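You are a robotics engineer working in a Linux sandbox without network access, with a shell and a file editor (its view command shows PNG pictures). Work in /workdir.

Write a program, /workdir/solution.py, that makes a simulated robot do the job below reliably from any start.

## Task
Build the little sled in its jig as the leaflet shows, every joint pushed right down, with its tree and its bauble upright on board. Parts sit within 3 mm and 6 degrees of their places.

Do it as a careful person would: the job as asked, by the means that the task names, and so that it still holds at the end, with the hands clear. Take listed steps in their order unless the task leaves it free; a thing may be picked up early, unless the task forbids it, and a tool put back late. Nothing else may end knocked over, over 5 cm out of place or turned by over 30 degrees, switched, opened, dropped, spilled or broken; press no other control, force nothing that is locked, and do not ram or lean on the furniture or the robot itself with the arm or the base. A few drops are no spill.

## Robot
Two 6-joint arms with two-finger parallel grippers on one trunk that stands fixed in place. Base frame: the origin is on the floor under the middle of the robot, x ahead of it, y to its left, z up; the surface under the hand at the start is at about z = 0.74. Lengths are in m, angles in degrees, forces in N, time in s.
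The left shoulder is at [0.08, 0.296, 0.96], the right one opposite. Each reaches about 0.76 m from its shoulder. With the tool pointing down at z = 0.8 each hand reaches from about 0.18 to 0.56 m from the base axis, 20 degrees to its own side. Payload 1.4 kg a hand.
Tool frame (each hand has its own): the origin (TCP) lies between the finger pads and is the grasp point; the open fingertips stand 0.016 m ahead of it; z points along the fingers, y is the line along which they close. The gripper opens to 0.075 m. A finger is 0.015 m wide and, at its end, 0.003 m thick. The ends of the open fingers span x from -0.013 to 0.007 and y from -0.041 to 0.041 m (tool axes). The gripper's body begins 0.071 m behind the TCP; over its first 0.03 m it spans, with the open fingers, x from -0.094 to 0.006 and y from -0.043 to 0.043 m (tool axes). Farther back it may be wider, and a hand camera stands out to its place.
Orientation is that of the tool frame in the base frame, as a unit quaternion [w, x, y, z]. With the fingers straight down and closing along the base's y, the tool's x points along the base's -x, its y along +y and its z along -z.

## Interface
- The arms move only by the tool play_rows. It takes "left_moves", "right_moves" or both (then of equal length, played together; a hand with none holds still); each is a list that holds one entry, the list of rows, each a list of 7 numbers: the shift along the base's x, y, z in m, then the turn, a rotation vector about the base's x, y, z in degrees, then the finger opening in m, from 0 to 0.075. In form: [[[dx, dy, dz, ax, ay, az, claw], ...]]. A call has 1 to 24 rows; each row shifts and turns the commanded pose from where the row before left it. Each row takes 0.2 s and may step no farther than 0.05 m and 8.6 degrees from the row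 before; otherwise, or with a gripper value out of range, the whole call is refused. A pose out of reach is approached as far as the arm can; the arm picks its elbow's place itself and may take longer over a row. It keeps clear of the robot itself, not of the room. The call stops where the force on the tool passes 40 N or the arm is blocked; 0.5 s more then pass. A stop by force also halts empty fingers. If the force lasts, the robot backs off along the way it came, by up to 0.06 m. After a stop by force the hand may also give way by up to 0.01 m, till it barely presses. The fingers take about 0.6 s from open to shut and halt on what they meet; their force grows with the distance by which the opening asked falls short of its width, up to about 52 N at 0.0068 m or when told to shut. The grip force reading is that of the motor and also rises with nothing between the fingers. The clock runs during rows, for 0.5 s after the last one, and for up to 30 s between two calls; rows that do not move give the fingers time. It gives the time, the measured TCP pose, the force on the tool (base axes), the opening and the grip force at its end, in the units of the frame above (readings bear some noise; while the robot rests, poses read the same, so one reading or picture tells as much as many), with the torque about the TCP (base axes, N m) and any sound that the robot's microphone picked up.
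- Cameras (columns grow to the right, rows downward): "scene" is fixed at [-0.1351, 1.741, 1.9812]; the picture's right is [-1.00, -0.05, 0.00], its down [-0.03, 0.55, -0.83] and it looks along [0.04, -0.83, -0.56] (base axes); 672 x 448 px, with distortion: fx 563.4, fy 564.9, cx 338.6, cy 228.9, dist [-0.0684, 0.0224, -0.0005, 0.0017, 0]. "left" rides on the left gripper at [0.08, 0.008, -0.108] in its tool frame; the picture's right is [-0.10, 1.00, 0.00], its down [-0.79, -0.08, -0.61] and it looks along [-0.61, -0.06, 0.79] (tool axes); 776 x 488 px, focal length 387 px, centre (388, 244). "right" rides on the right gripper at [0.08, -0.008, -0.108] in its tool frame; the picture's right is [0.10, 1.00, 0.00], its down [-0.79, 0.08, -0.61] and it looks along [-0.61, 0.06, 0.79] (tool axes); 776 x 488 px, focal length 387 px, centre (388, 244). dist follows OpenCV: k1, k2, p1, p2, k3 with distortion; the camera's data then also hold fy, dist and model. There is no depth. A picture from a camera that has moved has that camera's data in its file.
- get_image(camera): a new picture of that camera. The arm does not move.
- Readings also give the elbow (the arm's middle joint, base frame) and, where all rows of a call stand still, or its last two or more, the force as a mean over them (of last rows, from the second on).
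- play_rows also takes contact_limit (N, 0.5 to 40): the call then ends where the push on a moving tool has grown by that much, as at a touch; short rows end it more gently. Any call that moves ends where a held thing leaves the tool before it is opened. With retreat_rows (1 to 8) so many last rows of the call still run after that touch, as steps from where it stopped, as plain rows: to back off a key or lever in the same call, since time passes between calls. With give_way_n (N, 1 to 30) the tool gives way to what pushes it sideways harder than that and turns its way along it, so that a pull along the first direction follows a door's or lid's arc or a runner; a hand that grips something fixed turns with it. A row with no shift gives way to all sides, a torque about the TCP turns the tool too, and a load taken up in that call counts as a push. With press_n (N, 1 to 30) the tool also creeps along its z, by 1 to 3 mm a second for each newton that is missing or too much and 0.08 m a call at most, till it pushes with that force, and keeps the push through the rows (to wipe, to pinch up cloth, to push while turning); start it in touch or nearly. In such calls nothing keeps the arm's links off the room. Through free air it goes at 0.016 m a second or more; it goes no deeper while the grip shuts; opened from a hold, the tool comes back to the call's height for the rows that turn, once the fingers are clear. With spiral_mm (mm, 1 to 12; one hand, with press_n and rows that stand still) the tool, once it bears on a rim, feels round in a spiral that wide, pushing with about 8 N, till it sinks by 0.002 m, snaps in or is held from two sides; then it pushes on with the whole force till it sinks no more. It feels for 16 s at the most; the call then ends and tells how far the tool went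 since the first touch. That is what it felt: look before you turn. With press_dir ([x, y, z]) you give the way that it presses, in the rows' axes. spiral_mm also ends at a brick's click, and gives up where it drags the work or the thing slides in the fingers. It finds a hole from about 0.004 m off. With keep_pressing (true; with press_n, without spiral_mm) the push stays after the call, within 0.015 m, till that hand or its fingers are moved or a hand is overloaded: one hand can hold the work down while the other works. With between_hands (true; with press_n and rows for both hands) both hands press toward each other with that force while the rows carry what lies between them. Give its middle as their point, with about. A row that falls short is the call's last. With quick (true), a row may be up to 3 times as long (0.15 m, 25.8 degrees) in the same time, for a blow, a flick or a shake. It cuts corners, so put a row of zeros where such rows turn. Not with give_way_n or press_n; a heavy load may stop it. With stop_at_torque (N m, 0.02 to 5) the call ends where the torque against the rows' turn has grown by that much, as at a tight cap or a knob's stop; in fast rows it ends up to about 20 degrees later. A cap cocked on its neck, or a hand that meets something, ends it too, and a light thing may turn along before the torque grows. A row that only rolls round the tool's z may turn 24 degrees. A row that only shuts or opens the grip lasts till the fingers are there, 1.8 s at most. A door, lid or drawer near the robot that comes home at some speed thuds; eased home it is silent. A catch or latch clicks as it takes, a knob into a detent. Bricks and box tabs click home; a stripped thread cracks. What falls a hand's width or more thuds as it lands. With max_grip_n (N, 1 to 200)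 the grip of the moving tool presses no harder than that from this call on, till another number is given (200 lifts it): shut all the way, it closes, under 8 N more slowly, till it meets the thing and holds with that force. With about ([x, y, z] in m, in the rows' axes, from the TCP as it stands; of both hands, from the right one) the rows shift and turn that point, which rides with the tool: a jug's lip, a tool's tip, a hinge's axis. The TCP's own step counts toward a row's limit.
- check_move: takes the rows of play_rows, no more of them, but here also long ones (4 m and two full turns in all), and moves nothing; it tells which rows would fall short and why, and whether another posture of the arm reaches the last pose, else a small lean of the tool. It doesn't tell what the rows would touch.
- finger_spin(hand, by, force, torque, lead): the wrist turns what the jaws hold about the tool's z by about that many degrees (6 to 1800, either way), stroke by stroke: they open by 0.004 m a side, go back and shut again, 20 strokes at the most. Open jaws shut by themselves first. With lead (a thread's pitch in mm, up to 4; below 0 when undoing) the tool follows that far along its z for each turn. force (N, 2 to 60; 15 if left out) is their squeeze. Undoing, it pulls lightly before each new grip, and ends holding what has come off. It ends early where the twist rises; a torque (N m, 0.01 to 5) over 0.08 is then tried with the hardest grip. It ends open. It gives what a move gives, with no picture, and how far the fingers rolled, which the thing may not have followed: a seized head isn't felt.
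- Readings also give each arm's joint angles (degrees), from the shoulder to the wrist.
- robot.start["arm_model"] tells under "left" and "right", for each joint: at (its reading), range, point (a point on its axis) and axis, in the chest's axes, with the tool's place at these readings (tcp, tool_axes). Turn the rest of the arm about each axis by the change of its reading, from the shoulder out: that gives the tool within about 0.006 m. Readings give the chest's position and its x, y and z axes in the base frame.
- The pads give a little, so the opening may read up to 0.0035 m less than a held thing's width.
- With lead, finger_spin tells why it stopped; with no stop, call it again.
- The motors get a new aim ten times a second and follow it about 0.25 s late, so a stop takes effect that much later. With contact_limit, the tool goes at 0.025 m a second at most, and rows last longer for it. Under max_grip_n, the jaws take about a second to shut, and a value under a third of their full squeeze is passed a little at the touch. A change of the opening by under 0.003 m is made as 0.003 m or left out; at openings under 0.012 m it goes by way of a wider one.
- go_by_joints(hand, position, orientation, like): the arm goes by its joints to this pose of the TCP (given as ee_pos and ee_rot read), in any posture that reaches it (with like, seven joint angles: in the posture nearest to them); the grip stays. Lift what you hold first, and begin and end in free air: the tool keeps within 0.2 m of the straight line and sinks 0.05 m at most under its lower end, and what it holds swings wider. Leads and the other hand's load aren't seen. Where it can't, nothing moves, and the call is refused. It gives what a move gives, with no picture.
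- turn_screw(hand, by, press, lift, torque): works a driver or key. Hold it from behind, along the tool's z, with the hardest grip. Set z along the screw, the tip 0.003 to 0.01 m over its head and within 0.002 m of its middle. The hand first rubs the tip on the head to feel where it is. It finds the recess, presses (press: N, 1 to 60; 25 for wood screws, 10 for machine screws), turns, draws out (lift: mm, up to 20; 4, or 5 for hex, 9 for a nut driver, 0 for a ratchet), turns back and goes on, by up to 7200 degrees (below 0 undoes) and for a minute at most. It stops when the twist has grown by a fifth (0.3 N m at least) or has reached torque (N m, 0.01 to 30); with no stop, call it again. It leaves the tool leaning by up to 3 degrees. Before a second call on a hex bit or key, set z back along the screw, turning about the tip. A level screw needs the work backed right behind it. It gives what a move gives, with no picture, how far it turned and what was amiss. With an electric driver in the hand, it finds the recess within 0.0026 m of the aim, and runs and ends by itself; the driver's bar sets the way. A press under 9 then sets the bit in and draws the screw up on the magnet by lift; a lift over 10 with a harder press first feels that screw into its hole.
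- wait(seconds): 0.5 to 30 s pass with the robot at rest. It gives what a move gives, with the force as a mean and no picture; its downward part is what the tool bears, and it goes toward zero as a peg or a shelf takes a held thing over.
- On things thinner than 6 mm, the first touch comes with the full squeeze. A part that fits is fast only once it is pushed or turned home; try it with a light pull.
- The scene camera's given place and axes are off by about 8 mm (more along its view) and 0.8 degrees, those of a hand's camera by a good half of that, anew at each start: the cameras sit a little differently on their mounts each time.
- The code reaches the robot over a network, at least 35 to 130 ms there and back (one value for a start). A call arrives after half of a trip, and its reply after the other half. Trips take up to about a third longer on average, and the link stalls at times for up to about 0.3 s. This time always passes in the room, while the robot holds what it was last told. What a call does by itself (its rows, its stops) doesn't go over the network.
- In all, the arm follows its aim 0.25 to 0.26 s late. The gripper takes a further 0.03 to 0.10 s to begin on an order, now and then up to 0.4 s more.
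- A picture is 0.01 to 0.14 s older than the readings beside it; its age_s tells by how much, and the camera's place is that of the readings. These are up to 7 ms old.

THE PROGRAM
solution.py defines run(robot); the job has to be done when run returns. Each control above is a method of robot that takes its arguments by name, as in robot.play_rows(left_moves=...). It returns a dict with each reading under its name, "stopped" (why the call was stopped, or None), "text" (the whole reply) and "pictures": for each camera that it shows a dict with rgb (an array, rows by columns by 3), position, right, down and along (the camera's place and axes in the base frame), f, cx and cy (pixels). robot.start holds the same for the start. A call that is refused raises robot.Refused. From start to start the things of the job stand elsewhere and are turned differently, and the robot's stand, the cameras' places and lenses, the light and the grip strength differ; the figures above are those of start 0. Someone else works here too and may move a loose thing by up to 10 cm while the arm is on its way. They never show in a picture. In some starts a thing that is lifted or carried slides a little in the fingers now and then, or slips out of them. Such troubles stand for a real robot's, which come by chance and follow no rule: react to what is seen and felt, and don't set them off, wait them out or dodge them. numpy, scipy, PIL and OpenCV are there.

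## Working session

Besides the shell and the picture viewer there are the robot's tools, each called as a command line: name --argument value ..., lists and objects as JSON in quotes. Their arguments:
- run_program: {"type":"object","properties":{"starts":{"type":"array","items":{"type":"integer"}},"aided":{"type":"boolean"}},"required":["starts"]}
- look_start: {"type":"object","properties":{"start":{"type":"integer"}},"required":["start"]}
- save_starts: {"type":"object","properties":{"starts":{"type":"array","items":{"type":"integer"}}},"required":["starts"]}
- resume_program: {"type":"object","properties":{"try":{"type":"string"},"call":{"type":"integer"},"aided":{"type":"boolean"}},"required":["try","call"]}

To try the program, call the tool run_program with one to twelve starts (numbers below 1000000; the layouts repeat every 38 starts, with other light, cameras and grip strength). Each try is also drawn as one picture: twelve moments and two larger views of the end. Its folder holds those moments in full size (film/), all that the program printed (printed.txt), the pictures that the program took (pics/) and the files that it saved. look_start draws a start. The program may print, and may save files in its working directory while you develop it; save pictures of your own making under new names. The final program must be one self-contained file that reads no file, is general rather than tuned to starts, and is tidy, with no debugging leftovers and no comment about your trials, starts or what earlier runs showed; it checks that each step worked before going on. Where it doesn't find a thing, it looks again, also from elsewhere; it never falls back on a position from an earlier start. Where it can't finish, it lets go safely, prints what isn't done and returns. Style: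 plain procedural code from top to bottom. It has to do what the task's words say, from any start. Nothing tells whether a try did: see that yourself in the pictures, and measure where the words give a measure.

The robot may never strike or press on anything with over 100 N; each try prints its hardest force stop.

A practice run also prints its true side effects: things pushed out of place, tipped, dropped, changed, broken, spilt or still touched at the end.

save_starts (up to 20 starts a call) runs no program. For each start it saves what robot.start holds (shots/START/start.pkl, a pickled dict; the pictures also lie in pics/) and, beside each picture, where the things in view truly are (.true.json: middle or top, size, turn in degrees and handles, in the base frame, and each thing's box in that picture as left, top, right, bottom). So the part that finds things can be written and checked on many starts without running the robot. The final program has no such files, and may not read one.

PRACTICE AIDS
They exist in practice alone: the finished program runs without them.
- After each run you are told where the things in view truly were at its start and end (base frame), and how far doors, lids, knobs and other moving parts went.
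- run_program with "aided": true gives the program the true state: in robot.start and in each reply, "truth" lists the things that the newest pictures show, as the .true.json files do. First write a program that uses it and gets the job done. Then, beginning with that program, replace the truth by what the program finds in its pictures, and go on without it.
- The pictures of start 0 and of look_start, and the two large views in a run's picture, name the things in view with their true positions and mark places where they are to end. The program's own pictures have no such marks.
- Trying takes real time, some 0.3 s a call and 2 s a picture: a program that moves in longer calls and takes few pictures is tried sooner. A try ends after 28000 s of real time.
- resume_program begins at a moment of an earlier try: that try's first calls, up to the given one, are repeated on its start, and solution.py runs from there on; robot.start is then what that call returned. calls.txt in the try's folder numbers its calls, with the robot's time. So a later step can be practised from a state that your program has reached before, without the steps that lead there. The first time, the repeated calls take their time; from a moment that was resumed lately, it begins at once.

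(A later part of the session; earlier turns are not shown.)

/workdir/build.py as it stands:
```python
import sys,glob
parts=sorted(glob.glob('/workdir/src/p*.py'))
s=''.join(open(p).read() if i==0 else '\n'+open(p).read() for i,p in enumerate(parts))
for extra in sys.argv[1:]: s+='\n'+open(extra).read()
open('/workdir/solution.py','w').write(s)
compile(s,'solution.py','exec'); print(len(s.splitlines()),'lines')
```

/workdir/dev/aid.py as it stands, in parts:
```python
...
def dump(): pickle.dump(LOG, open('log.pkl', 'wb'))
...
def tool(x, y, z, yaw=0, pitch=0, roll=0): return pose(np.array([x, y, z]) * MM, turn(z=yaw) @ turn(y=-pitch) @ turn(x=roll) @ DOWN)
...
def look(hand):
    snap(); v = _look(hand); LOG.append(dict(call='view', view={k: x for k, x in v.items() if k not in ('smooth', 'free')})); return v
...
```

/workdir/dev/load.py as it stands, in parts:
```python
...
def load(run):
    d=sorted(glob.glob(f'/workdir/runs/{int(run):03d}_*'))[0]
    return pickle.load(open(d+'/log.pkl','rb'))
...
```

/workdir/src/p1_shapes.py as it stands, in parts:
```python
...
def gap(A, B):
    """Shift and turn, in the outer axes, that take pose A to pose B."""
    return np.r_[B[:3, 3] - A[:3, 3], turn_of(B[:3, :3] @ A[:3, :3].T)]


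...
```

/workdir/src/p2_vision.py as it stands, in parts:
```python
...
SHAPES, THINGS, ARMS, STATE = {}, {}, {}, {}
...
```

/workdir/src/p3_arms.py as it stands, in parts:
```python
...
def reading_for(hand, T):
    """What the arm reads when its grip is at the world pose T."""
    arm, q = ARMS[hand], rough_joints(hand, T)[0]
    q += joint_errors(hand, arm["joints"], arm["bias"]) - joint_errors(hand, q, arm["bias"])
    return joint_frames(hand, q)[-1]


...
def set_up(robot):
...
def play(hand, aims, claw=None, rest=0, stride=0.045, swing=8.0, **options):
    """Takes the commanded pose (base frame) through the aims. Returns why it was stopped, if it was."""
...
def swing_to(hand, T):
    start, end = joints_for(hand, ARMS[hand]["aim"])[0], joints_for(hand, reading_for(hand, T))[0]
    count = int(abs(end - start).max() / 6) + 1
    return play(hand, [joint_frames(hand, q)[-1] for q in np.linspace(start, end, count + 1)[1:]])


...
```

View /workdir/pics/a.png

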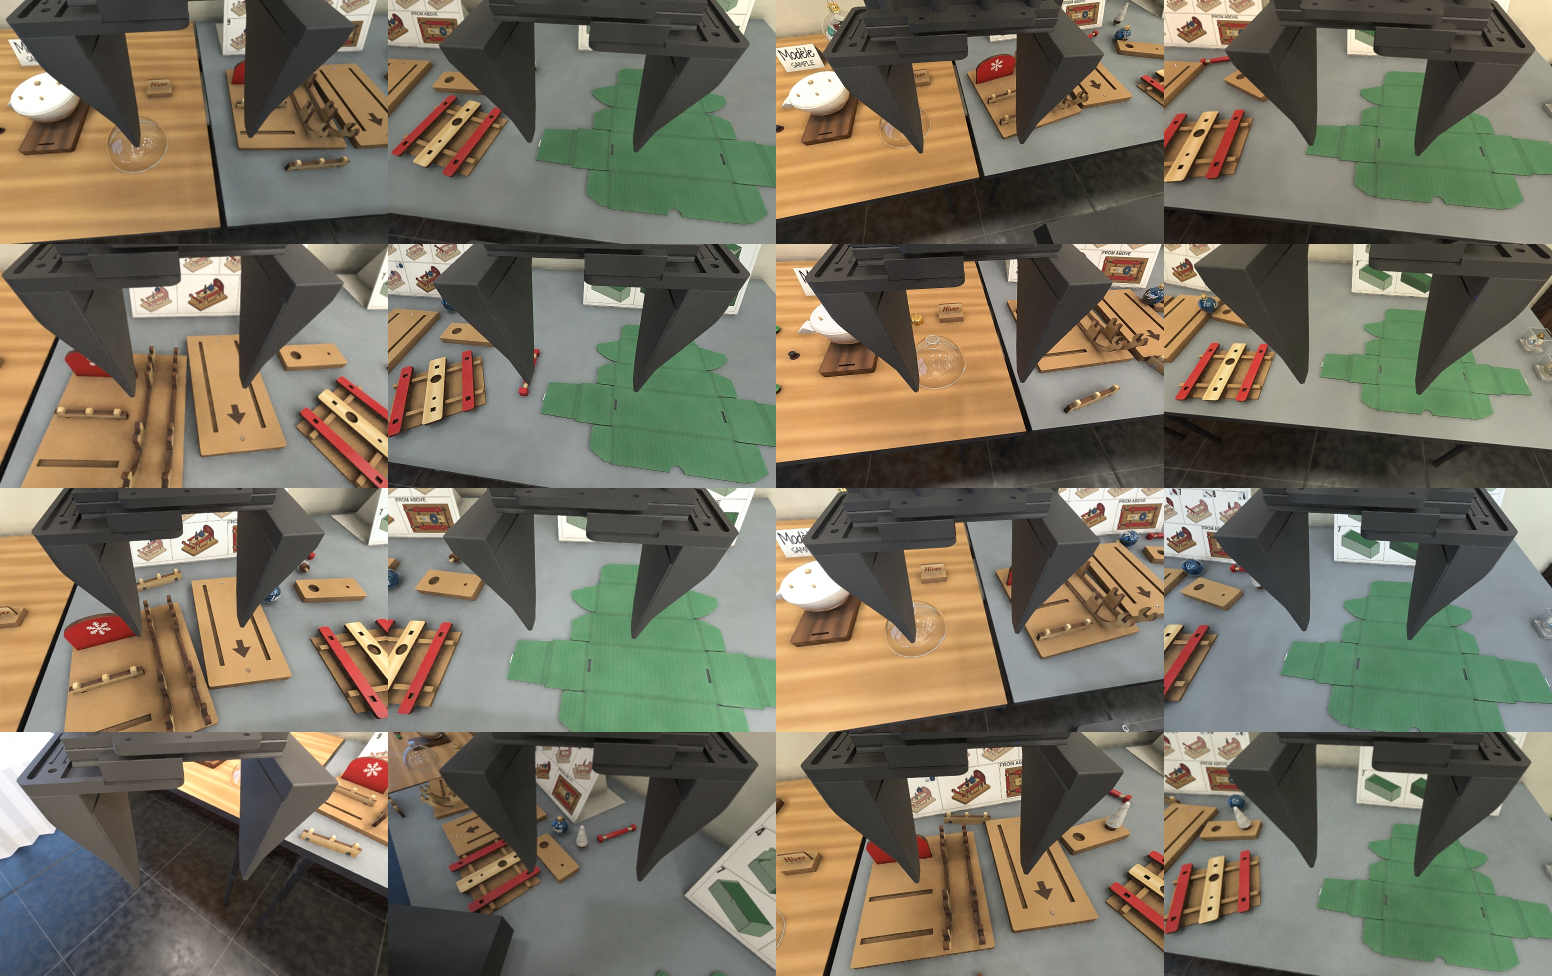

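```bash
cd /workdir && cat > exp/e7.py <<'EOF'
def go(robot):
    set_up(robot)
    for h, s in (('left', 1), ('right', -1)):
        play(h, [], claw=0.012, rest=1); swing_to(h, tool(300, s * 380, 250, 0, -10))
    for h, s in (('left', 1), ('right', -1)):
        for x, y, z, yaw, pitch in ((300, 380, 250, 0, -10), (400, 380, 250, 0, 5), (470, 350, 240, 0, 22), (450, 100, 240, -10, 22), (380, 110, 250, 0, 5), (300, 120, 250, 0, -10)):
            swing_to(h, tool(x, s * y, z, s * yaw, pitch)); look(h)
            if 'out of reach' in STATE['reply']['text']: print(h, x, y, STATE['reply']['text'].split('\n')[0][:200])
        swing_to(h, tool(300, s * 380, 250, 0, -10))
    if abs(robot.start['left_ee_pos'][0] - 0.3197) < 1e-3:
        h = 'left'; arm = ARMS[h]; out = []
        for y in (0, 100, 200, 300, 450):
            for z, yaw, pitch in ((20, 0, 0), (20, 90, 0), (20, -90, 0), (20, 0, 25), (20, -70, 25), (60, 0, 0), (100, 0, 0), (140, 0, 0), (20, 0, -25)):
                if y == 450 and yaw < 0 or y < 200 and yaw > 0: continue
                poses = [reading_for(h, tool(x, y, z, yaw, pitch)) for x in range(370, 140, -10)]
                prev = arm['aim']; rows = []
                for P in poses: rows.append([*map(float, gap(prev, P)), 0.03]); prev = P
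                try: t = robot.check_move(left_moves=[rows])['text']
                except robot.Refused as e: t = str(e)
                out.append((y, z, yaw, pitch, t))
        pickle.dump(out, open('probe.pkl', 'wb'))
EOF
python3 build.py dev/aid.py exp/e7.py
```

```text
856 lines
```

run_program --starts '[0,3,7,10,13,14,19,25,31,34]' --aided true

```text
start 0: the program ran to its end; ended at 28 s after 71 calls; force stops 0; side effects: none; picture: runs/014_start0/film.png
truly, at the start (base frame, m): sled runner middle [0.454, 0.29, 0.778], turned -87.0 degrees; sled runner middle [0.457, 0.245, 0.778], turned -87.0 degrees; cross bearer middle [0.328, 0.129, 0.756], turned -152.0 degrees; cross bearer middle [0.649, 0.284, 0.756], turned 66.0 degrees; backrest middle [0.524, 0.376, 0.784], turned -87.0 degrees; narrow slat middle [0.444, -0.049, 0.756], turned -96.0 degrees; narrow slat middle [0.431, -0.169, 0.756], turned -96.0 degrees; wide slat middle [0.438, -0.109, 0.756], turned -96.0 degrees; tow bar middle [0.672, -0.061, 0.748], turned -69.0 degrees; small bauble middle [0.634, -0.077, 0.772], turned 40.0 degrees; mini yarn tree middle [0.567, -0.213, 0.75], turned 5.0 degrees; green mailer left front ear middle [0.355, -0.413, 0.741], turned to -0.0 degrees (shut 90.0, open 0.0); green mailer front wall middle [0.353, -0.53, 0.741], turned to -0.0 degrees (shut 90.0, open 0.0); slotted rack middle [0.462, 0.331, 0.745], turned -87.0 degrees; green mailer left outer wall middle [0.425, -0.395, 0.741], turned to -0.0 degrees (shut 90.0, open 0.0); green mailer left wall top middle [0.425, -0.36, 0.741], turned to -0.0 degrees (shut 90.0, open 0.0)
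truly, at the end (base frame, m): sled runner middle [0.454, 0.29, 0.778], turned -87.0 degrees; sled runner middle [0.457, 0.245, 0.778], turned -87.0 degrees; cross bearer middle [0.328, 0.129, 0.756], turned -152.0 degrees; cross bearer middle [0.649, 0.284, 0.756], turned 66.0 degrees; backrest middle [0.524, 0.376, 0.784], turned -87.0 degrees; narrow slat middle [0.444, -0.049, 0.756], turned -96.0 degrees; narrow slat middle [0.431, -0.169, 0.756], turned -96.0 degrees; wide slat middle [0.438, -0.109, 0.756], turned -96.0 degrees; tow bar middle [0.672, -0.061, 0.748], turned -69.0 degrees; small bauble middle [0.634, -0.077, 0.772], turned 40.0 degrees; mini yarn tree middle [0.567, -0.213, 0.75], turned 5.0 degrees; green mailer left front ear middle [0.355, -0.413, 0.741], turned to -0.0 degrees (shut 90.0, open 0.0); green mailer left outer wall middle [0.425, -0.395, 0.741], turned to -0.0 degrees (shut 90.0, open 0.0); green mailer left wall top middle [0.425, -0.36, 0.741], turned to -0.0 degrees (shut 90.0, open 0.0); green mailer left inner wall middle [0.425, -0.326, 0.741], turned to -0.0 degrees (shut 90.0, open 0.0); green mailer front wall middle [0.353, -0.53, 0.741], turned to -0.0 degrees (shut 90.0, open 0.0)
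truly, parts that move: green mailer left front ear turns from 90 (shut) to 0 (open) degrees: -0 at the start, -0 to -0 on the way, -0 at the end; green mailer front wall turns from 90 (shut) to 0 (open) degrees: -0 at the start, -0 to -0 on the way, -0 at the end; green mailer left outer wall turns from 90 (shut) to 0 (open) degrees: -0 at the start, -0 to -0 on the way, -0 at the end; green mailer left wall top turns from 90 (shut) to 0 (open) degrees: -0 at the start, -0 to -0 on the way, -0 at the end; green mailer left inner wall turns from 90 (shut) to 0 (open) degrees: -0 at the start, -0 to -0 on the way, -0 at the end; green mailer left back ear turns from 90 (shut) to 0 (open) degrees: 0 at the start, 0 to 0 on the way, 0 at the end; green mailer left lid wing turns from 90 (shut) to 0 (open) degrees: 0 at the start, 0 to 0 on the way, 0 at the end

start 3: the program ran to its end; ended at 27 s after 30 calls; force stops 0; side effects: none; picture: runs/014_start3/film.png
truly, at the start (base frame, m): sled runner middle [0.459, 0.228, 0.778], turned -94.0 degrees; sled runner middle [0.456, 0.183, 0.778], turned -94.0 degrees; cross bearer middle [0.313, 0.247, 0.756], turned 91.0 degrees; cross bearer middle [0.46, 0.31, 0.76], turned -94.0 degrees; backrest middle [0.539, 0.305, 0.784], turned -94.0 degrees; narrow slat middle [0.393, -0.106, 0.756], turned -103.0 degrees; narrow slat middle [0.366, -0.223, 0.756], turned -103.0 degrees; wide slat middle [0.379, -0.165, 0.756], turned -103.0 degrees; tow bar middle [0.58, -0.176, 0.748], turned 94.0 degrees; small bauble middle [0.635, -0.161, 0.772], turned 156.0 degrees; mini yarn tree middle [0.583, -0.274, 0.777], turned 8.0 degrees; green mailer left front ear middle [0.305, -0.463, 0.741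], turned to -0.0 degrees (shut 90.0, open 0.0); green mailer left outer wall middle [0.375, -0.445, 0.741], turned to -0.0 degrees (shut 90.0, open 0.0); green mailer left wall top middle [0.375, -0.41, 0.741], turned to -0.0 degrees (shut 90.0, open 0.0); green mailer left inner wall middle [0.375, -0.376, 0.741], turned to -0.0 degrees (shut 90.0, open 0.0); green mailer front wall middle [0.303, -0.58, 0.741], turned to -0.0 degrees (shut 90.0, open 0.0)
truly, at the end (base frame, m): sled runner middle [0.459, 0.228, 0.778], turned -94.0 degrees; sled runner middle [0.456, 0.183, 0.778], turned -94.0 degrees; cross bearer middle [0.313, 0.247, 0.756], turned 91.0 degrees; cross bearer middle [0.46, 0.31, 0.76], turned -94.0 degrees; backrest middle [0.539, 0.305, 0.784], turned -94.0 degrees; narrow slat middle [0.393, -0.106, 0.756], turned -103.0 degrees; narrow slat middle [0.366, -0.223, 0.756], turned -103.0 degrees; wide slat middle [0.379, -0.165, 0.756], turned -103.0 degrees; tow bar middle [0.58, -0.176, 0.748], turned 94.0 degrees; small bauble middle [0.635, -0.161, 0.772], turned 156.0 degrees; mini yarn tree middle [0.583, -0.274, 0.777], turned 8.0 degrees; green mailer left inner wall middle [0.375, -0.376, 0.741], turned to -0.0 degrees (shut 90.0, open 0.0); green mailer left wall top middle [0.375, -0.41, 0.741], turned to -0.0 degrees (shut 90.0, open 0.0); green mailer left front ear middle [0.305, -0.463, 0.741], turned to -0.0 degrees (shut 90.0, open 0.0); green mailer left outer wall middle [0.375, -0.445, 0.741], turned to -0.0 degrees (shut 90.0, open 0.0); green mailer left back ear middle [0.445, -0.463, 0.741], turned to 0.0 degrees (shut 90.0, open 0.0)
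truly, parts that move: green mailer left front ear turns from 90 (shut) to 0 (open) degrees: -0 at the start, -0 to -0 on the way, -0 at the end; green mailer left outer wall turns from 90 (shut) to 0 (open) degrees: -0 at the start, -0 to -0 on the way, -0 at the end; green mailer left wall top turns from 90 (shut) to 0 (open) degrees: -0 at the start, -0 to -0 on the way, -0 at the end; green mailer left inner wall turns from 90 (shut) to 0 (open) degrees: -0 at the start, -0 to -0 on the way, -0 at the end; green mailer front wall turns from 90 (shut) to 0 (open) degrees: -0 at the start, -0 to -0 on the way, -0 at the end; green mailer left back ear turns from 90 (shut) to 0 (open) degrees: 0 at the start, 0 to 0 on the way, 0 at the end; green mailer left lid wing turns from 90 (shut) to 0 (open) degrees: 0 at the start, 0 to 0 on the way, 0 at the end

start 7: the program ran to its end; ended at 25 s after 30 calls; force stops 0; side effects: none; picture: runs/014_start7/film.png
truly, at the start (base frame, m): sled runner middle [0.481, 0.287, 0.778], turned -81.0 degrees; sled runner middle [0.488, 0.243, 0.778], turned -81.0 degrees; cross bearer middle [0.394, 0.356, 0.76], turned -81.0 degrees; cross bearer middle [0.463, 0.367, 0.76], turned -81.0 degrees; backrest middle [0.542, 0.38, 0.784], turned -81.0 degrees; narrow slat middle [0.377, -0.026, 0.756], turned -80.0 degrees; narrow slat middle [0.398, -0.144, 0.756], turned -80.0 degrees; wide slat middle [0.388, -0.085, 0.756], turned -80.0 degrees; tow bar middle [0.672, 0.024, 0.748], turned 112.0 degrees; small bauble middle [0.641, -0.084, 0.772], turned 93.0 degrees; mini yarn tree middle [0.739, -0.14, 0.777], turned 12.0 degrees; green mailer left front ear middle [0.355, -0.413, 0.741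], turned to -0.0 degrees (shut 90.0, open 0.0); green mailer left outer wall middle [0.425, -0.395, 0.741], turned to -0.0 degrees (shut 90.0, open 0.0); green mailer front wall middle [0.353, -0.53, 0.741], turned to -0.0 degrees (shut 90.0, open 0.0); green mailer left wall top middle [0.425, -0.36, 0.741], turned to -0.0 degrees (shut 90.0, open 0.0); green mailer left inner wall middle [0.425, -0.326, 0.741], turned to -0.0 degrees (shut 90.0, open 0.0)
truly, at the end (base frame, m): sled runner middle [0.481, 0.287, 0.778], turned -81.0 degrees; sled runner middle [0.488, 0.243, 0.778], turned -81.0 degrees; cross bearer middle [0.394, 0.356, 0.76], turned -81.0 degrees; cross bearer middle [0.463, 0.367, 0.76], turned -81.0 degrees; backrest middle [0.542, 0.38, 0.784], turned -81.0 degrees; narrow slat middle [0.377, -0.026, 0.756], turned -80.0 degrees; narrow slat middle [0.398, -0.144, 0.756], turned -80.0 degrees; wide slat middle [0.388, -0.085, 0.756], turned -80.0 degrees; tow bar middle [0.672, 0.024, 0.748], turned 112.0 degrees; small bauble middle [0.641, -0.084, 0.772], turned 93.0 degrees; mini yarn tree middle [0.739, -0.14, 0.777], turned 12.0 degrees; green mailer left front ear middle [0.355, -0.413, 0.741], turned to -0.0 degrees (shut 90.0, open 0.0); green mailer left outer wall middle [0.425, -0.395, 0.741], turned to -0.0 degrees (shut 90.0, open 0.0); green mailer left wall top middle [0.425, -0.36, 0.741], turned to -0.0 degrees (shut 90.0, open 0.0); green mailer left inner wall middle [0.425, -0.326, 0.741], turned to -0.0 degrees (shut 90.0, open 0.0); green mailer front wall middle [0.353, -0.53, 0.741], turned to -0.0 degrees (shut 90.0, open 0.0)
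truly, parts that move: green mailer left front ear turns from 90 (shut) to 0 (open) degrees: -0 at the start, -0 to -0 on the way, -0 at the end; green mailer left outer wall turns from 90 (shut) to 0 (open) degrees: -0 at the start, -0 to -0 on the way, -0 at the end; green mailer front wall turns from 90 (shut) to 0 (open) degrees: -0 at the start, -0 to -0 on the way, -0 at the end; green mailer left wall top turns from 90 (shut) to 0 (open) degrees: -0 at the start, -0 to -0 on the way, -0 at the end; green mailer left inner wall turns from 90 (shut) to 0 (open) degrees: -0 at the start, -0 to -0 on the way, -0 at the end; green mailer left back ear turns from 90 (shut) to 0 (open) degrees: 0 at the start, 0 to 0 on the way, 0 at the end; green mailer left lid wing turns from 90 (shut) to 0 (open) degrees: 0 at the start, 0 to 0 on the way, 0 at the end

start 10: the program ran to its end; ended at 26 s after 30 calls; force stops 0; side effects: none; picture: runs/014_start10/film.png
truly, at the start (base frame, m): sled runner middle [0.416, 0.232, 0.778], turned -97.0 degrees; sled runner middle [0.411, 0.188, 0.778], turned -97.0 degrees; cross bearer middle [0.283, 0.325, 0.744], turned 94.0 degrees; cross bearer middle [0.421, 0.314, 0.76], turned -97.0 degrees; backrest middle [0.5, 0.305, 0.784], turned -97.0 degrees; narrow slat middle [0.332, -0.077, 0.756], turned -61.0 degrees; narrow slat middle [0.391, -0.182, 0.756], turned -61.0 degrees; wide slat middle [0.361, -0.129, 0.756], turned -61.0 degrees; tow bar middle [0.429, -0.3, 0.748], turned -177.0 degrees; small bauble middle [0.624, -0.009, 0.772], turned 28.0 degrees; mini yarn tree middle [0.614, -0.102, 0.777], turned 29.0 degrees; green mailer left front ear middle [0.305, -0.463, 0.741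], turned to -0.0 degrees (shut 90.0, open 0.0); slotted rack middle [0.431, 0.271, 0.745], turned -97.0 degrees; green mailer left outer wall middle [0.375, -0.445, 0.741], turned to -0.0 degrees (shut 90.0, open 0.0); green mailer left wall top middle [0.375, -0.41, 0.741], turned to -0.0 degrees (shut 90.0, open 0.0); green mailer left inner wall middle [0.375, -0.376, 0.741], turned to -0.0 degrees (shut 90.0, open 0.0)
truly, at the end (base frame, m): sled runner middle [0.416, 0.232, 0.778], turned -97.0 degrees; sled runner middle [0.411, 0.188, 0.778], turned -97.0 degrees; cross bearer middle [0.283, 0.325, 0.744], turned 94.0 degrees; cross bearer middle [0.421, 0.314, 0.76], turned -97.0 degrees; backrest middle [0.5, 0.305, 0.784], turned -97.0 degrees; narrow slat middle [0.332, -0.077, 0.756], turned -61.0 degrees; narrow slat middle [0.391, -0.182, 0.756], turned -61.0 degrees; wide slat middle [0.361, -0.129, 0.756], turned -61.0 degrees; tow bar middle [0.429, -0.3, 0.748], turned -177.0 degrees; small bauble middle [0.624, -0.009, 0.772], turned 28.0 degrees; mini yarn tree middle [0.614, -0.102, 0.777], turned 29.0 degrees; green mailer left inner wall middle [0.375, -0.376, 0.741], turned to -0.0 degrees (shut 90.0, open 0.0); green mailer left wall top middle [0.375, -0.41, 0.741], turned to -0.0 degrees (shut 90.0, open 0.0); green mailer left front ear middle [0.305, -0.463, 0.741], turned to -0.0 degrees (shut 90.0, open 0.0); green mailer left outer wall middle [0.375, -0.445, 0.741], turned to -0.0 degrees (shut 90.0, open 0.0); slotted rack middle [0.431, 0.271, 0.745], turned -97.0 degrees
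truly, parts that move: green mailer left front ear turns from 90 (shut) to 0 (open) degrees: -0 at the start, -0 to -0 on the way, -0 at the end; green mailer left outer wall turns from 90 (shut) to 0 (open) degrees: -0 at the start, -0 to -0 on the way, -0 at the end; green mailer left wall top turns from 90 (shut) to 0 (open) degrees: -0 at the start, -0 to -0 on the way, -0 at the end; green mailer left inner wall turns from 90 (shut) to 0 (open) degrees: -0 at the start, -0 to -0 on the way, -0 at the end; green mailer front wall turns from 90 (shut) to 0 (open) degrees: -0 at the start, -0 to -0 on the way, -0 at the end; green mailer left back ear turns from 90 (shut) to 0 (open) degrees: 0 at the start, 0 to 0 on the way, 0 at the end; green mailer left lid wing turns from 90 (shut) to 0 (open) degrees: 0 at the start, 0 to 0 on the way, 0 at the end

start 13: the program ran to its end; ended at 28 s after 30 calls; force stops 0; side effects: none; picture: runs/014_start13/film.png
truly, at the start (base frame, m): sled runner middle [0.399, 0.272, 0.778], turned -91.0 degrees; sled runner middle [0.398, 0.227, 0.778], turned -91.0 degrees; cross bearer middle [0.458, 0.447, 0.756], turned 3.0 degrees; cross bearer middle [0.396, 0.354, 0.76], turned -91.0 degrees; backrest middle [0.476, 0.352, 0.784], turned -91.0 degrees; narrow slat middle [0.316, -0.009, 0.756], turned -96.0 degrees; narrow slat middle [0.303, -0.128, 0.756], turned -96.0 degrees; wide slat middle [0.309, -0.068, 0.756], turned -96.0 degrees; tow bar middle [0.563, -0.131, 0.748], turned 77.0 degrees; small bauble middle [0.602, -0.009, 0.758], turned -1.0 degrees; mini yarn tree middle [0.492, -0.185, 0.777], turned -161.0 degrees; green mailer left outer wall middle [0.325, -0.395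, 0.741], turned to -0.0 degrees (shut 90.0, open 0.0); green mailer left front ear middle [0.255, -0.413, 0.741], turned to -0.0 degrees (shut 90.0, open 0.0); green mailer left wall top middle [0.325, -0.36, 0.741], turned to -0.0 degrees (shut 90.0, open 0.0); green mailer left inner wall middle [0.325, -0.326, 0.741], turned to -0.0 degrees (shut 90.0, open 0.0); green mailer left back ear middle [0.395, -0.413, 0.741], turned to 0.0 degrees (shut 90.0, open 0.0)
truly, at the end (base frame, m): sled runner middle [0.399, 0.272, 0.778], turned -91.0 degrees; sled runner middle [0.398, 0.227, 0.778], turned -91.0 degrees; cross bearer middle [0.458, 0.447, 0.756], turned 3.0 degrees; cross bearer middle [0.396, 0.354, 0.76], turned -91.0 degrees; backrest middle [0.476, 0.352, 0.784], turned -91.0 degrees; narrow slat middle [0.316, -0.009, 0.756], turned -96.0 degrees; narrow slat middle [0.303, -0.128, 0.756], turned -96.0 degrees; wide slat middle [0.309, -0.068, 0.756], turned -96.0 degrees; tow bar middle [0.563, -0.131, 0.748], turned 77.0 degrees; small bauble middle [0.602, -0.009, 0.758], turned -1.0 degrees; mini yarn tree middle [0.492, -0.185, 0.777], turned -161.0 degrees; green mailer left outer wall middle [0.325, -0.395, 0.741], turned to -0.0 degrees (shut 90.0, open 0.0); green mailer left wall top middle [0.325, -0.36, 0.741], turned to -0.0 degrees (shut 90.0, open 0.0); green mailer left inner wall middle [0.325, -0.326, 0.741], turned to -0.0 degrees (shut 90.0, open 0.0); green mailer left front ear middle [0.255, -0.413, 0.741], turned to -0.0 degrees (shut 90.0, open 0.0); green mailer left back ear middle [0.395, -0.413, 0.741], turned to 0.0 degrees (shut 90.0, open 0.0)
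truly, parts that move: green mailer left outer wall turns from 90 (shut) to 0 (open) degrees: -0 at the start, -0 to -0 on the way, -0 at the end; green mailer left front ear turns from 90 (shut) to 0 (open) degrees: -0 at the start, -0 to -0 on the way, -0 at the end; green mailer left wall top turns from 90 (shut) to 0 (open) degrees: -0 at the start, -0 to -0 on the way, -0 at the end; green mailer left inner wall turns from 90 (shut) to 0 (open) degrees: -0 at the start, -0 to -0 on the way, -0 at the end; green mailer left back ear turns from 90 (shut) to 0 (open) degrees: 0 at the start, 0 to 0 on the way, 0 at the end; green mailer left lid wing turns from 90 (shut) to 0 (open) degrees: 0 at the start, 0 to 0 on the way, 0 at the end
left 300 120 time_s: 14.2

start 14: the program ran to its end; ended at 27 s after 30 calls; force stops 0; side effects: none; picture: runs/014_start14/film.png
truly, at the start (base frame, m): sled runner middle [0.555, 0.232, 0.778], turned -87.0 degrees; sled runner middle [0.557, 0.187, 0.778], turned -87.0 degrees; cross bearer middle [0.365, 0.303, 0.756], turned 104.0 degrees; cross bearer middle [0.39, 0.111, 0.756], turned -158.0 degrees; backrest middle [0.626, 0.318, 0.784], turned -87.0 degrees; narrow slat middle [0.425, -0.08, 0.756], turned -86.0 degrees; narrow slat middle [0.434, -0.2, 0.756], turned -86.0 degrees; wide slat middle [0.429, -0.14, 0.756], turned -86.0 degrees; tow bar middle [0.691, -0.187, 0.748], turned 94.0 degrees; small bauble middle [0.623, 0.002, 0.786], turned 16.0 degrees; mini yarn tree middle [0.517, -0.267, 0.777], turned -15.0 degrees; clear dome middle [0.487, 0.58, 0.777], turned -90.0 degrees; green mailer left front ear middle [0.405, -0.463, 0.741], turned to -0.0 degrees (shut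 90.0, open 0.0); green mailer front wall middle [0.403, -0.58, 0.741], turned to -0.0 degrees (shut 90.0, open 0.0); green mailer left outer wall middle [0.475, -0.445, 0.741], turned to -0.0 degrees (shut 90.0, open 0.0); green mailer left wall top middle [0.475, -0.41, 0.741], turned to -0.0 degrees (shut 90.0, open 0.0)
truly, at the end (base frame, m): sled runner middle [0.555, 0.232, 0.778], turned -87.0 degrees; sled runner middle [0.557, 0.187, 0.778], turned -87.0 degrees; cross bearer middle [0.365, 0.303, 0.756], turned 104.0 degrees; cross bearer middle [0.39, 0.111, 0.756], turned -158.0 degrees; backrest middle [0.626, 0.318, 0.784], turned -87.0 degrees; narrow slat middle [0.425, -0.08, 0.756], turned -86.0 degrees; narrow slat middle [0.434, -0.2, 0.756], turned -86.0 degrees; wide slat middle [0.429, -0.14, 0.756], turned -86.0 degrees; tow bar middle [0.691, -0.187, 0.748], turned 94.0 degrees; small bauble middle [0.623, 0.002, 0.786], turned 16.0 degrees; mini yarn tree middle [0.517, -0.267, 0.777], turned -15.0 degrees; green mailer left front ear middle [0.405, -0.463, 0.741], turned to -0.0 degrees (shut 90.0, open 0.0); green mailer left inner wall middle [0.475, -0.376, 0.741], turned to -0.0 degrees (shut 90.0, open 0.0); green mailer left outer wall middle [0.475, -0.445, 0.741], turned to -0.0 degrees (shut 90.0, open 0.0); green mailer front wall middle [0.403, -0.58, 0.741], turned to -0.0 degrees (shut 90.0, open 0.0); clear dome middle [0.487, 0.58, 0.777], turned -90.0 degrees
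truly, parts that move: green mailer left front ear turns from 90 (shut) to 0 (open) degrees: -0 at the start, -0 to -0 on the way, -0 at the end; green mailer front wall turns from 90 (shut) to 0 (open) degrees: -0 at the start, -0 to -0 on the way, -0 at the end; green mailer left outer wall turns from 90 (shut) to 0 (open) degrees: -0 at the start, -0 to -0 on the way, -0 at the end; green mailer left wall top turns from 90 (shut) to 0 (open) degrees: -0 at the start, -0 to -0 on the way, -0 at the end; green mailer left inner wall turns from 90 (shut) to 0 (open) degrees: -0 at the start, -0 to -0 on the way, -0 at the end; green mailer left back ear turns from 90 (shut) to 0 (open) degrees: 0 at the start, 0 to 0 on the way, 0 at the end; green mailer left lid wing turns from 90 (shut) to 0 (open) degrees: 0 at the start, 0 to 0 on the way, 0 at the end

start 19: the program ran to its end; ended at 28 s after 30 calls; force stops 0; side effects: none; picture: runs/014_start19/film.png
truly, at the start (base frame, m): sled runner middle [0.343, 0.326, 0.778], turned -80.0 degrees; sled runner middle [0.351, 0.281, 0.778], turned -80.0 degrees; cross bearer middle [0.555, 0.323, 0.756], turned -73.0 degrees; cross bearer middle [0.324, 0.405, 0.76], turned -80.0 degrees; backrest middle [0.403, 0.419, 0.784], turned -80.0 degrees; narrow slat middle [0.298, 0.013, 0.756], turned -89.0 degrees; narrow slat middle [0.301, -0.107, 0.756], turned -89.0 degrees; wide slat middle [0.3, -0.047, 0.756], turned -89.0 degrees; tow bar middle [0.652, -0.071, 0.748], turned -163.0 degrees; small bauble middle [0.473, 0.084, 0.772], turned -69.0 degrees; mini yarn tree middle [0.573, -0.041, 0.75], turned -108.0 degrees; green mailer left outer wall middle [0.325, -0.345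, 0.741], turned to -0.0 degrees (shut 90.0, open 0.0); green mailer left front ear middle [0.255, -0.363, 0.741], turned to -0.0 degrees (shut 90.0, open 0.0); green mailer left wall top middle [0.325, -0.31, 0.741], turned to -0.0 degrees (shut 90.0, open 0.0); green mailer left back ear middle [0.395, -0.363, 0.741], turned to 0.0 degrees (shut 90.0, open 0.0); green mailer middle [0.325, -0.48, 0.741], turned -90.0 degrees
truly, at the end (base frame, m): sled runner middle [0.343, 0.326, 0.778], turned -80.0 degrees; sled runner middle [0.351, 0.281, 0.778], turned -80.0 degrees; cross bearer middle [0.555, 0.323, 0.756], turned -73.0 degrees; cross bearer middle [0.324, 0.405, 0.76], turned -80.0 degrees; backrest middle [0.403, 0.419, 0.784], turned -80.0 degrees; narrow slat middle [0.298, 0.013, 0.756], turned -89.0 degrees; narrow slat middle [0.301, -0.107, 0.756], turned -89.0 degrees; wide slat middle [0.3, -0.047, 0.756], turned -89.0 degrees; tow bar middle [0.652, -0.071, 0.748], turned -163.0 degrees; small bauble middle [0.473, 0.084, 0.772], turned -69.0 degrees; mini yarn tree middle [0.573, -0.041, 0.75], turned -108.0 degrees; green mailer left outer wall middle [0.325, -0.345, 0.741], turned to -0.0 degrees (shut 90.0, open 0.0); slotted rack middle [0.346, 0.367, 0.745], turned -80.0 degrees; green mailer left front ear middle [0.255, -0.363, 0.741], turned to -0.0 degrees (shut 90.0, open 0.0); green mailer left wall top middle [0.325, -0.31, 0.741], turned to -0.0 degrees (shut 90.0, open 0.0); green mailer left back ear middle [0.395, -0.363, 0.741], turned to 0.0 degrees (shut 90.0, open 0.0)
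truly, parts that move: green mailer left outer wall turns from 90 (shut) to 0 (open) degrees: -0 at the start, -0 to -0 on the way, -0 at the end; green mailer left front ear turns from 90 (shut) to 0 (open) degrees: -0 at the start, -0 to -0 on the way, -0 at the end; green mailer left wall top turns from 90 (shut) to 0 (open) degrees: -0 at the start, -0 to -0 on the way, -0 at the end; green mailer left back ear turns from 90 (shut) to 0 (open) degrees: 0 at the start, 0 to 0 on the way, 0 at the end; green mailer left inner wall turns from 90 (shut) to 0 (open) degrees: -0 at the start, -0 to -0 on the way, -0 at the end; green mailer left lid wing turns from 90 (shut) to 0 (open) degrees: 0 at the start, 0 to 0 on the way, 0 at the end; green mailer lid turns from 90 (shut) to 0 (open) degrees: -0 at the start, -0 to -0 on the way, -0 at the end

start 25: the program ran to its end; ended at 25 s after 30 calls; force stops 0; side effects: none; picture: runs/014_start25/film.png
truly, at the start (base frame, m): sled runner middle [0.413, 0.277, 0.778], turned -86.0 degrees; sled runner middle [0.416, 0.232, 0.778], turned -86.0 degrees; cross bearer middle [0.234, 0.221, 0.756], turned 76.0 degrees; cross bearer middle [0.32, 0.474, 0.756], turned 25.0 degrees; backrest middle [0.482, 0.364, 0.784], turned -86.0 degrees; narrow slat middle [0.309, -0.026, 0.756], turned -91.0 degrees; narrow slat middle [0.306, -0.146, 0.756], turned -91.0 degrees; wide slat middle [0.308, -0.086, 0.756], turned -91.0 degrees; tow bar middle [0.553, -0.019, 0.748], turned -77.0 degrees; small bauble middle [0.602, 0.007, 0.761], turned -105.0 degrees; mini yarn tree middle [0.543, -0.101, 0.75], turned 86.0 degrees; green mailer left outer wall middle [0.325, -0.395, 0.741],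 turned to -0.0 degrees (shut 90.0, open 0.0); green mailer left front ear middle [0.255, -0.413, 0.741], turned to -0.0 degrees (shut 90.0, open 0.0); green mailer left wall top middle [0.325, -0.36, 0.741], turned to -0.0 degrees (shut 90.0, open 0.0); slotted rack middle [0.42, 0.318, 0.745], turned -86.0 degrees; green mailer left inner wall middle [0.325, -0.326, 0.741], turned to -0.0 degrees (shut 90.0, open 0.0)
truly, at the end (base frame, m): sled runner middle [0.413, 0.277, 0.778], turned -86.0 degrees; sled runner middle [0.416, 0.232, 0.778], turned -86.0 degrees; cross bearer middle [0.234, 0.221, 0.756], turned 76.0 degrees; cross bearer middle [0.32, 0.474, 0.756], turned 25.0 degrees; backrest middle [0.482, 0.364, 0.784], turned -86.0 degrees; narrow slat middle [0.309, -0.026, 0.756], turned -91.0 degrees; narrow slat middle [0.306, -0.146, 0.756], turned -91.0 degrees; wide slat middle [0.308, -0.086, 0.756], turned -91.0 degrees; tow bar middle [0.553, -0.019, 0.748], turned -77.0 degrees; small bauble middle [0.602, 0.007, 0.761], turned -105.0 degrees; mini yarn tree middle [0.543, -0.101, 0.75], turned 86.0 degrees; green mailer left outer wall middle [0.325, -0.395, 0.741], turned to -0.0 degrees (shut 90.0, open 0.0); green mailer left wall top middle [0.325, -0.36, 0.741], turned to -0.0 degrees (shut 90.0, open 0.0); green mailer left inner wall middle [0.325, -0.326, 0.741], turned to -0.0 degrees (shut 90.0, open 0.0); green mailer left front ear middle [0.255, -0.413, 0.741], turned to -0.0 degrees (shut 90.0, open 0.0); green mailer left back ear middle [0.395, -0.413, 0.741], turned to 0.0 degrees (shut 90.0, open 0.0)
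truly, parts that move: green mailer left outer wall turns from 90 (shut) to 0 (open) degrees: -0 at the start, -0 to -0 on the way, -0 at the end; green mailer left front ear turns from 90 (shut) to 0 (open) degrees: -0 at the start, -0 to -0 on the way, -0 at the end; green mailer left wall top turns from 90 (shut) to 0 (open) degrees: -0 at the start, -0 to -0 on the way, -0 at the end; green mailer left inner wall turns from 90 (shut) to 0 (open) degrees: -0 at the start, -0 to -0 on the way, -0 at the end; green mailer left back ear turns from 90 (shut) to 0 (open) degrees: 0 at the start, 0 to 0 on the way, 0 at the end; green mailer left lid wing turns from 90 (shut) to 0 (open) degrees: 0 at the start, 0 to 0 on the way, 0 at the end
right 300 120 time_s: 23.1

start 31: the program ran to its end; ended at 28 s after 30 calls; force stops 0; side effects: none; picture: runs/014_start31/film.png
truly, at the start (base frame, m): sled runner middle [0.568, -0.148, 0.778], turned -144.0 degrees; sled runner middle [0.532, -0.175, 0.778], turned -144.0 degrees; cross bearer middle [0.483, 0.044, 0.756], turned 53.0 degrees; cross bearer middle [0.632, -0.096, 0.76], turned -144.0 degrees; backrest middle [0.679, -0.161, 0.784], turned -144.0 degrees; narrow slat middle [0.34, -0.29, 0.756], turned -134.0 degrees; narrow slat middle [0.256, -0.376, 0.756], turned -134.0 degrees; wide slat middle [0.298, -0.333, 0.756], turned -134.0 degrees; tow bar middle [0.453, -0.61, 0.748], turned -59.0 degrees; small bauble middle [0.446, -0.457, 0.772], turned -106.0 degrees; mini yarn tree middle [0.397, -0.52, 0.777], turned -162.0 degrees; green mailer left back ear middle [0.059, -0.642, 0.741], turned to 0.0 degrees (shut 90.0, open 0.0); green mailer left lid wing middle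 [0.106, -0.694, 0.741], turned to 0.0 degrees (shut 90.0, open 0.0); ornament rack middle [0.355, -0.454, 0.748], turned -135.0 degrees; slat rest middle [0.298, -0.333, 0.746], turned -134.0 degrees; green mailer back wall middle [-0.023, -0.726, 0.741], turned to -0.0 degrees (shut 90.0, open 0.0)
truly, at the end (base frame, m): sled runner middle [0.568, -0.148, 0.778], turned -144.0 degrees; sled runner middle [0.532, -0.175, 0.778], turned -144.0 degrees; cross bearer middle [0.483, 0.044, 0.756], turned 53.0 degrees; cross bearer middle [0.632, -0.096, 0.76], turned -144.0 degrees; backrest middle [0.679, -0.161, 0.784], turned -144.0 degrees; narrow slat middle [0.34, -0.29, 0.756], turned -134.0 degrees; narrow slat middle [0.256, -0.376, 0.756], turned -134.0 degrees; wide slat middle [0.298, -0.333, 0.756], turned -134.0 degrees; tow bar middle [0.453, -0.61, 0.748], turned -59.0 degrees; small bauble middle [0.446, -0.457, 0.772], turned -106.0 degrees; mini yarn tree middle [0.397, -0.52, 0.777], turned -162.0 degrees; slat rest middle [0.298, -0.333, 0.746], turned -134.0 degrees; ornament rack middle [0.355, -0.454, 0.748], turned -135.0 degrees; leaflet middle [0.703, -0.432, 0.873], turned -141.0 degrees; green mailer left back ear middle [0.059, -0.642, 0.741], turned to 0.0 degrees (shut 90.0, open 0.0); green mailer left lid wing middle [0.106, -0.694, 0.741], turned to 0.0 degrees (shut 90.0, open 0.0)
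truly, parts that move: green mailer left back ear turns from 90 (shut) to 0 (open) degrees: 0 at the start, 0 to 0 on the way, 0 at the end; green mailer left lid wing turns from 90 (shut) to 0 (open) degrees: 0 at the start, 0 to 0 on the way, 0 at the end; green mailer back wall turns from 90 (shut) to 0 (open) degrees: -0 at the start, -0 to -0 on the way, -0 at the end
right 300 120 time_s: 25.7

start 34: the program ran to its end; ended at 26 s after 30 calls; force stops 0; side effects: none; picture: runs/014_start34/film.png
truly, at the start (base frame, m): sled runner middle [0.437, 0.245, 0.778], turned -90.0 degrees; sled runner middle [0.437, 0.2, 0.778], turned -90.0 degrees; cross bearer middle [0.265, 0.252, 0.756], turned -59.0 degrees; cross bearer middle [0.606, 0.188, 0.756], turned 79.0 degrees; backrest middle [0.512, 0.327, 0.784], turned -90.0 degrees; narrow slat middle [0.325, -0.073, 0.756], turned -64.0 degrees; narrow slat middle [0.378, -0.18, 0.756], turned -64.0 degrees; wide slat middle [0.352, -0.127, 0.756], turned -64.0 degrees; tow bar middle [0.662, -0.19, 0.748], turned 28.0 degrees; small bauble middle [0.619, -0.034, 0.757], turned -64.0 degrees; mini yarn tree middle [0.524, -0.112, 0.783], turned -79.0 degrees; slotted rack middle [0.447, 0.285, 0.745], turned -90.0 degrees; green mailer left front ear middle [0.305, -0.463, 0.741], turned to -0.0 degrees (shut 90.0, open 0.0); green mailer left outer wall middle [0.375, -0.445, 0.741], turned to -0.0 degrees (shut 90.0, open 0.0); green mailer left wall top middle [0.375, -0.41, 0.741], turned to -0.0 degrees (shut 90.0, open 0.0); green mailer left inner wall middle [0.375, -0.376, 0.741], turned to -0.0 degrees (shut 90.0, open 0.0)
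truly, at the end (base frame, m): sled runner middle [0.437, 0.245, 0.778], turned -90.0 degrees; sled runner middle [0.437, 0.2, 0.778], turned -90.0 degrees; cross bearer middle [0.265, 0.252, 0.756], turned -59.0 degrees; cross bearer middle [0.606, 0.188, 0.756], turned 79.0 degrees; backrest middle [0.512, 0.327, 0.784], turned -90.0 degrees; narrow slat middle [0.325, -0.073, 0.756], turned -64.0 degrees; narrow slat middle [0.378, -0.18, 0.756], turned -64.0 degrees; wide slat middle [0.352, -0.127, 0.756], turned -64.0 degrees; tow bar middle [0.662, -0.19, 0.748], turned 28.0 degrees; small bauble middle [0.619, -0.034, 0.757], turned -64.0 degrees; mini yarn tree middle [0.524, -0.112, 0.783], turned -79.0 degrees; green mailer left inner wall middle [0.375, -0.376, 0.741], turned to -0.0 degrees (shut 90.0, open 0.0); green mailer left wall top middle [0.375, -0.41, 0.741], turned to -0.0 degrees (shut 90.0, open 0.0); green mailer left front ear middle [0.305, -0.463, 0.741], turned to -0.0 degrees (shut 90.0, open 0.0); green mailer left outer wall middle [0.375, -0.445, 0.741], turned to -0.0 degrees (shut 90.0, open 0.0); green mailer left back ear middle [0.445, -0.463, 0.741], turned to 0.0 degrees (shut 90.0, open 0.0)
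truly, parts that move: green mailer left front ear turns from 90 (shut) to 0 (open) degrees: -0 at the start, -0 to -0 on the way, -0 at the end; green mailer left outer wall turns from 90 (shut) to 0 (open) degrees: -0 at the start, -0 to -0 on the way, -0 at the end; green mailer left wall top turns from 90 (shut) to 0 (open) degrees: -0 at the start, -0 to -0 on the way, -0 at the end; green mailer left inner wall turns from 90 (shut) to 0 (open) degrees: -0 at the start, -0 to -0 on the way, -0 at the end; green mailer left back ear turns from 90 (shut) to 0 (open) degrees: 0 at the start, 0 to 0 on the way, 0 at the end; green mailer left lid wing turns from 90 (shut) to 0 (open) degrees: 0 at the start, 0 to 0 on the way, 0 at the end
right 300 120 time_s: 23.5
```

```bash
cd /workdir; ls runs | tail -10; python3 -c "
import pickle
o=pickle.load(open('runs/014_start0/probe.pkl','rb'))
print(o[0][4][:900])"
```

```text
014_start0
014_start10
014_start13
014_start14
014_start19
014_start25
014_start3
014_start31
014_start34
014_start7
left hand would fall short: row 22, 23 (row 22: the arm would meet the robot's body; short by 0.011 m and 0.0 degrees; no clear posture reaches the last pose from here)
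```

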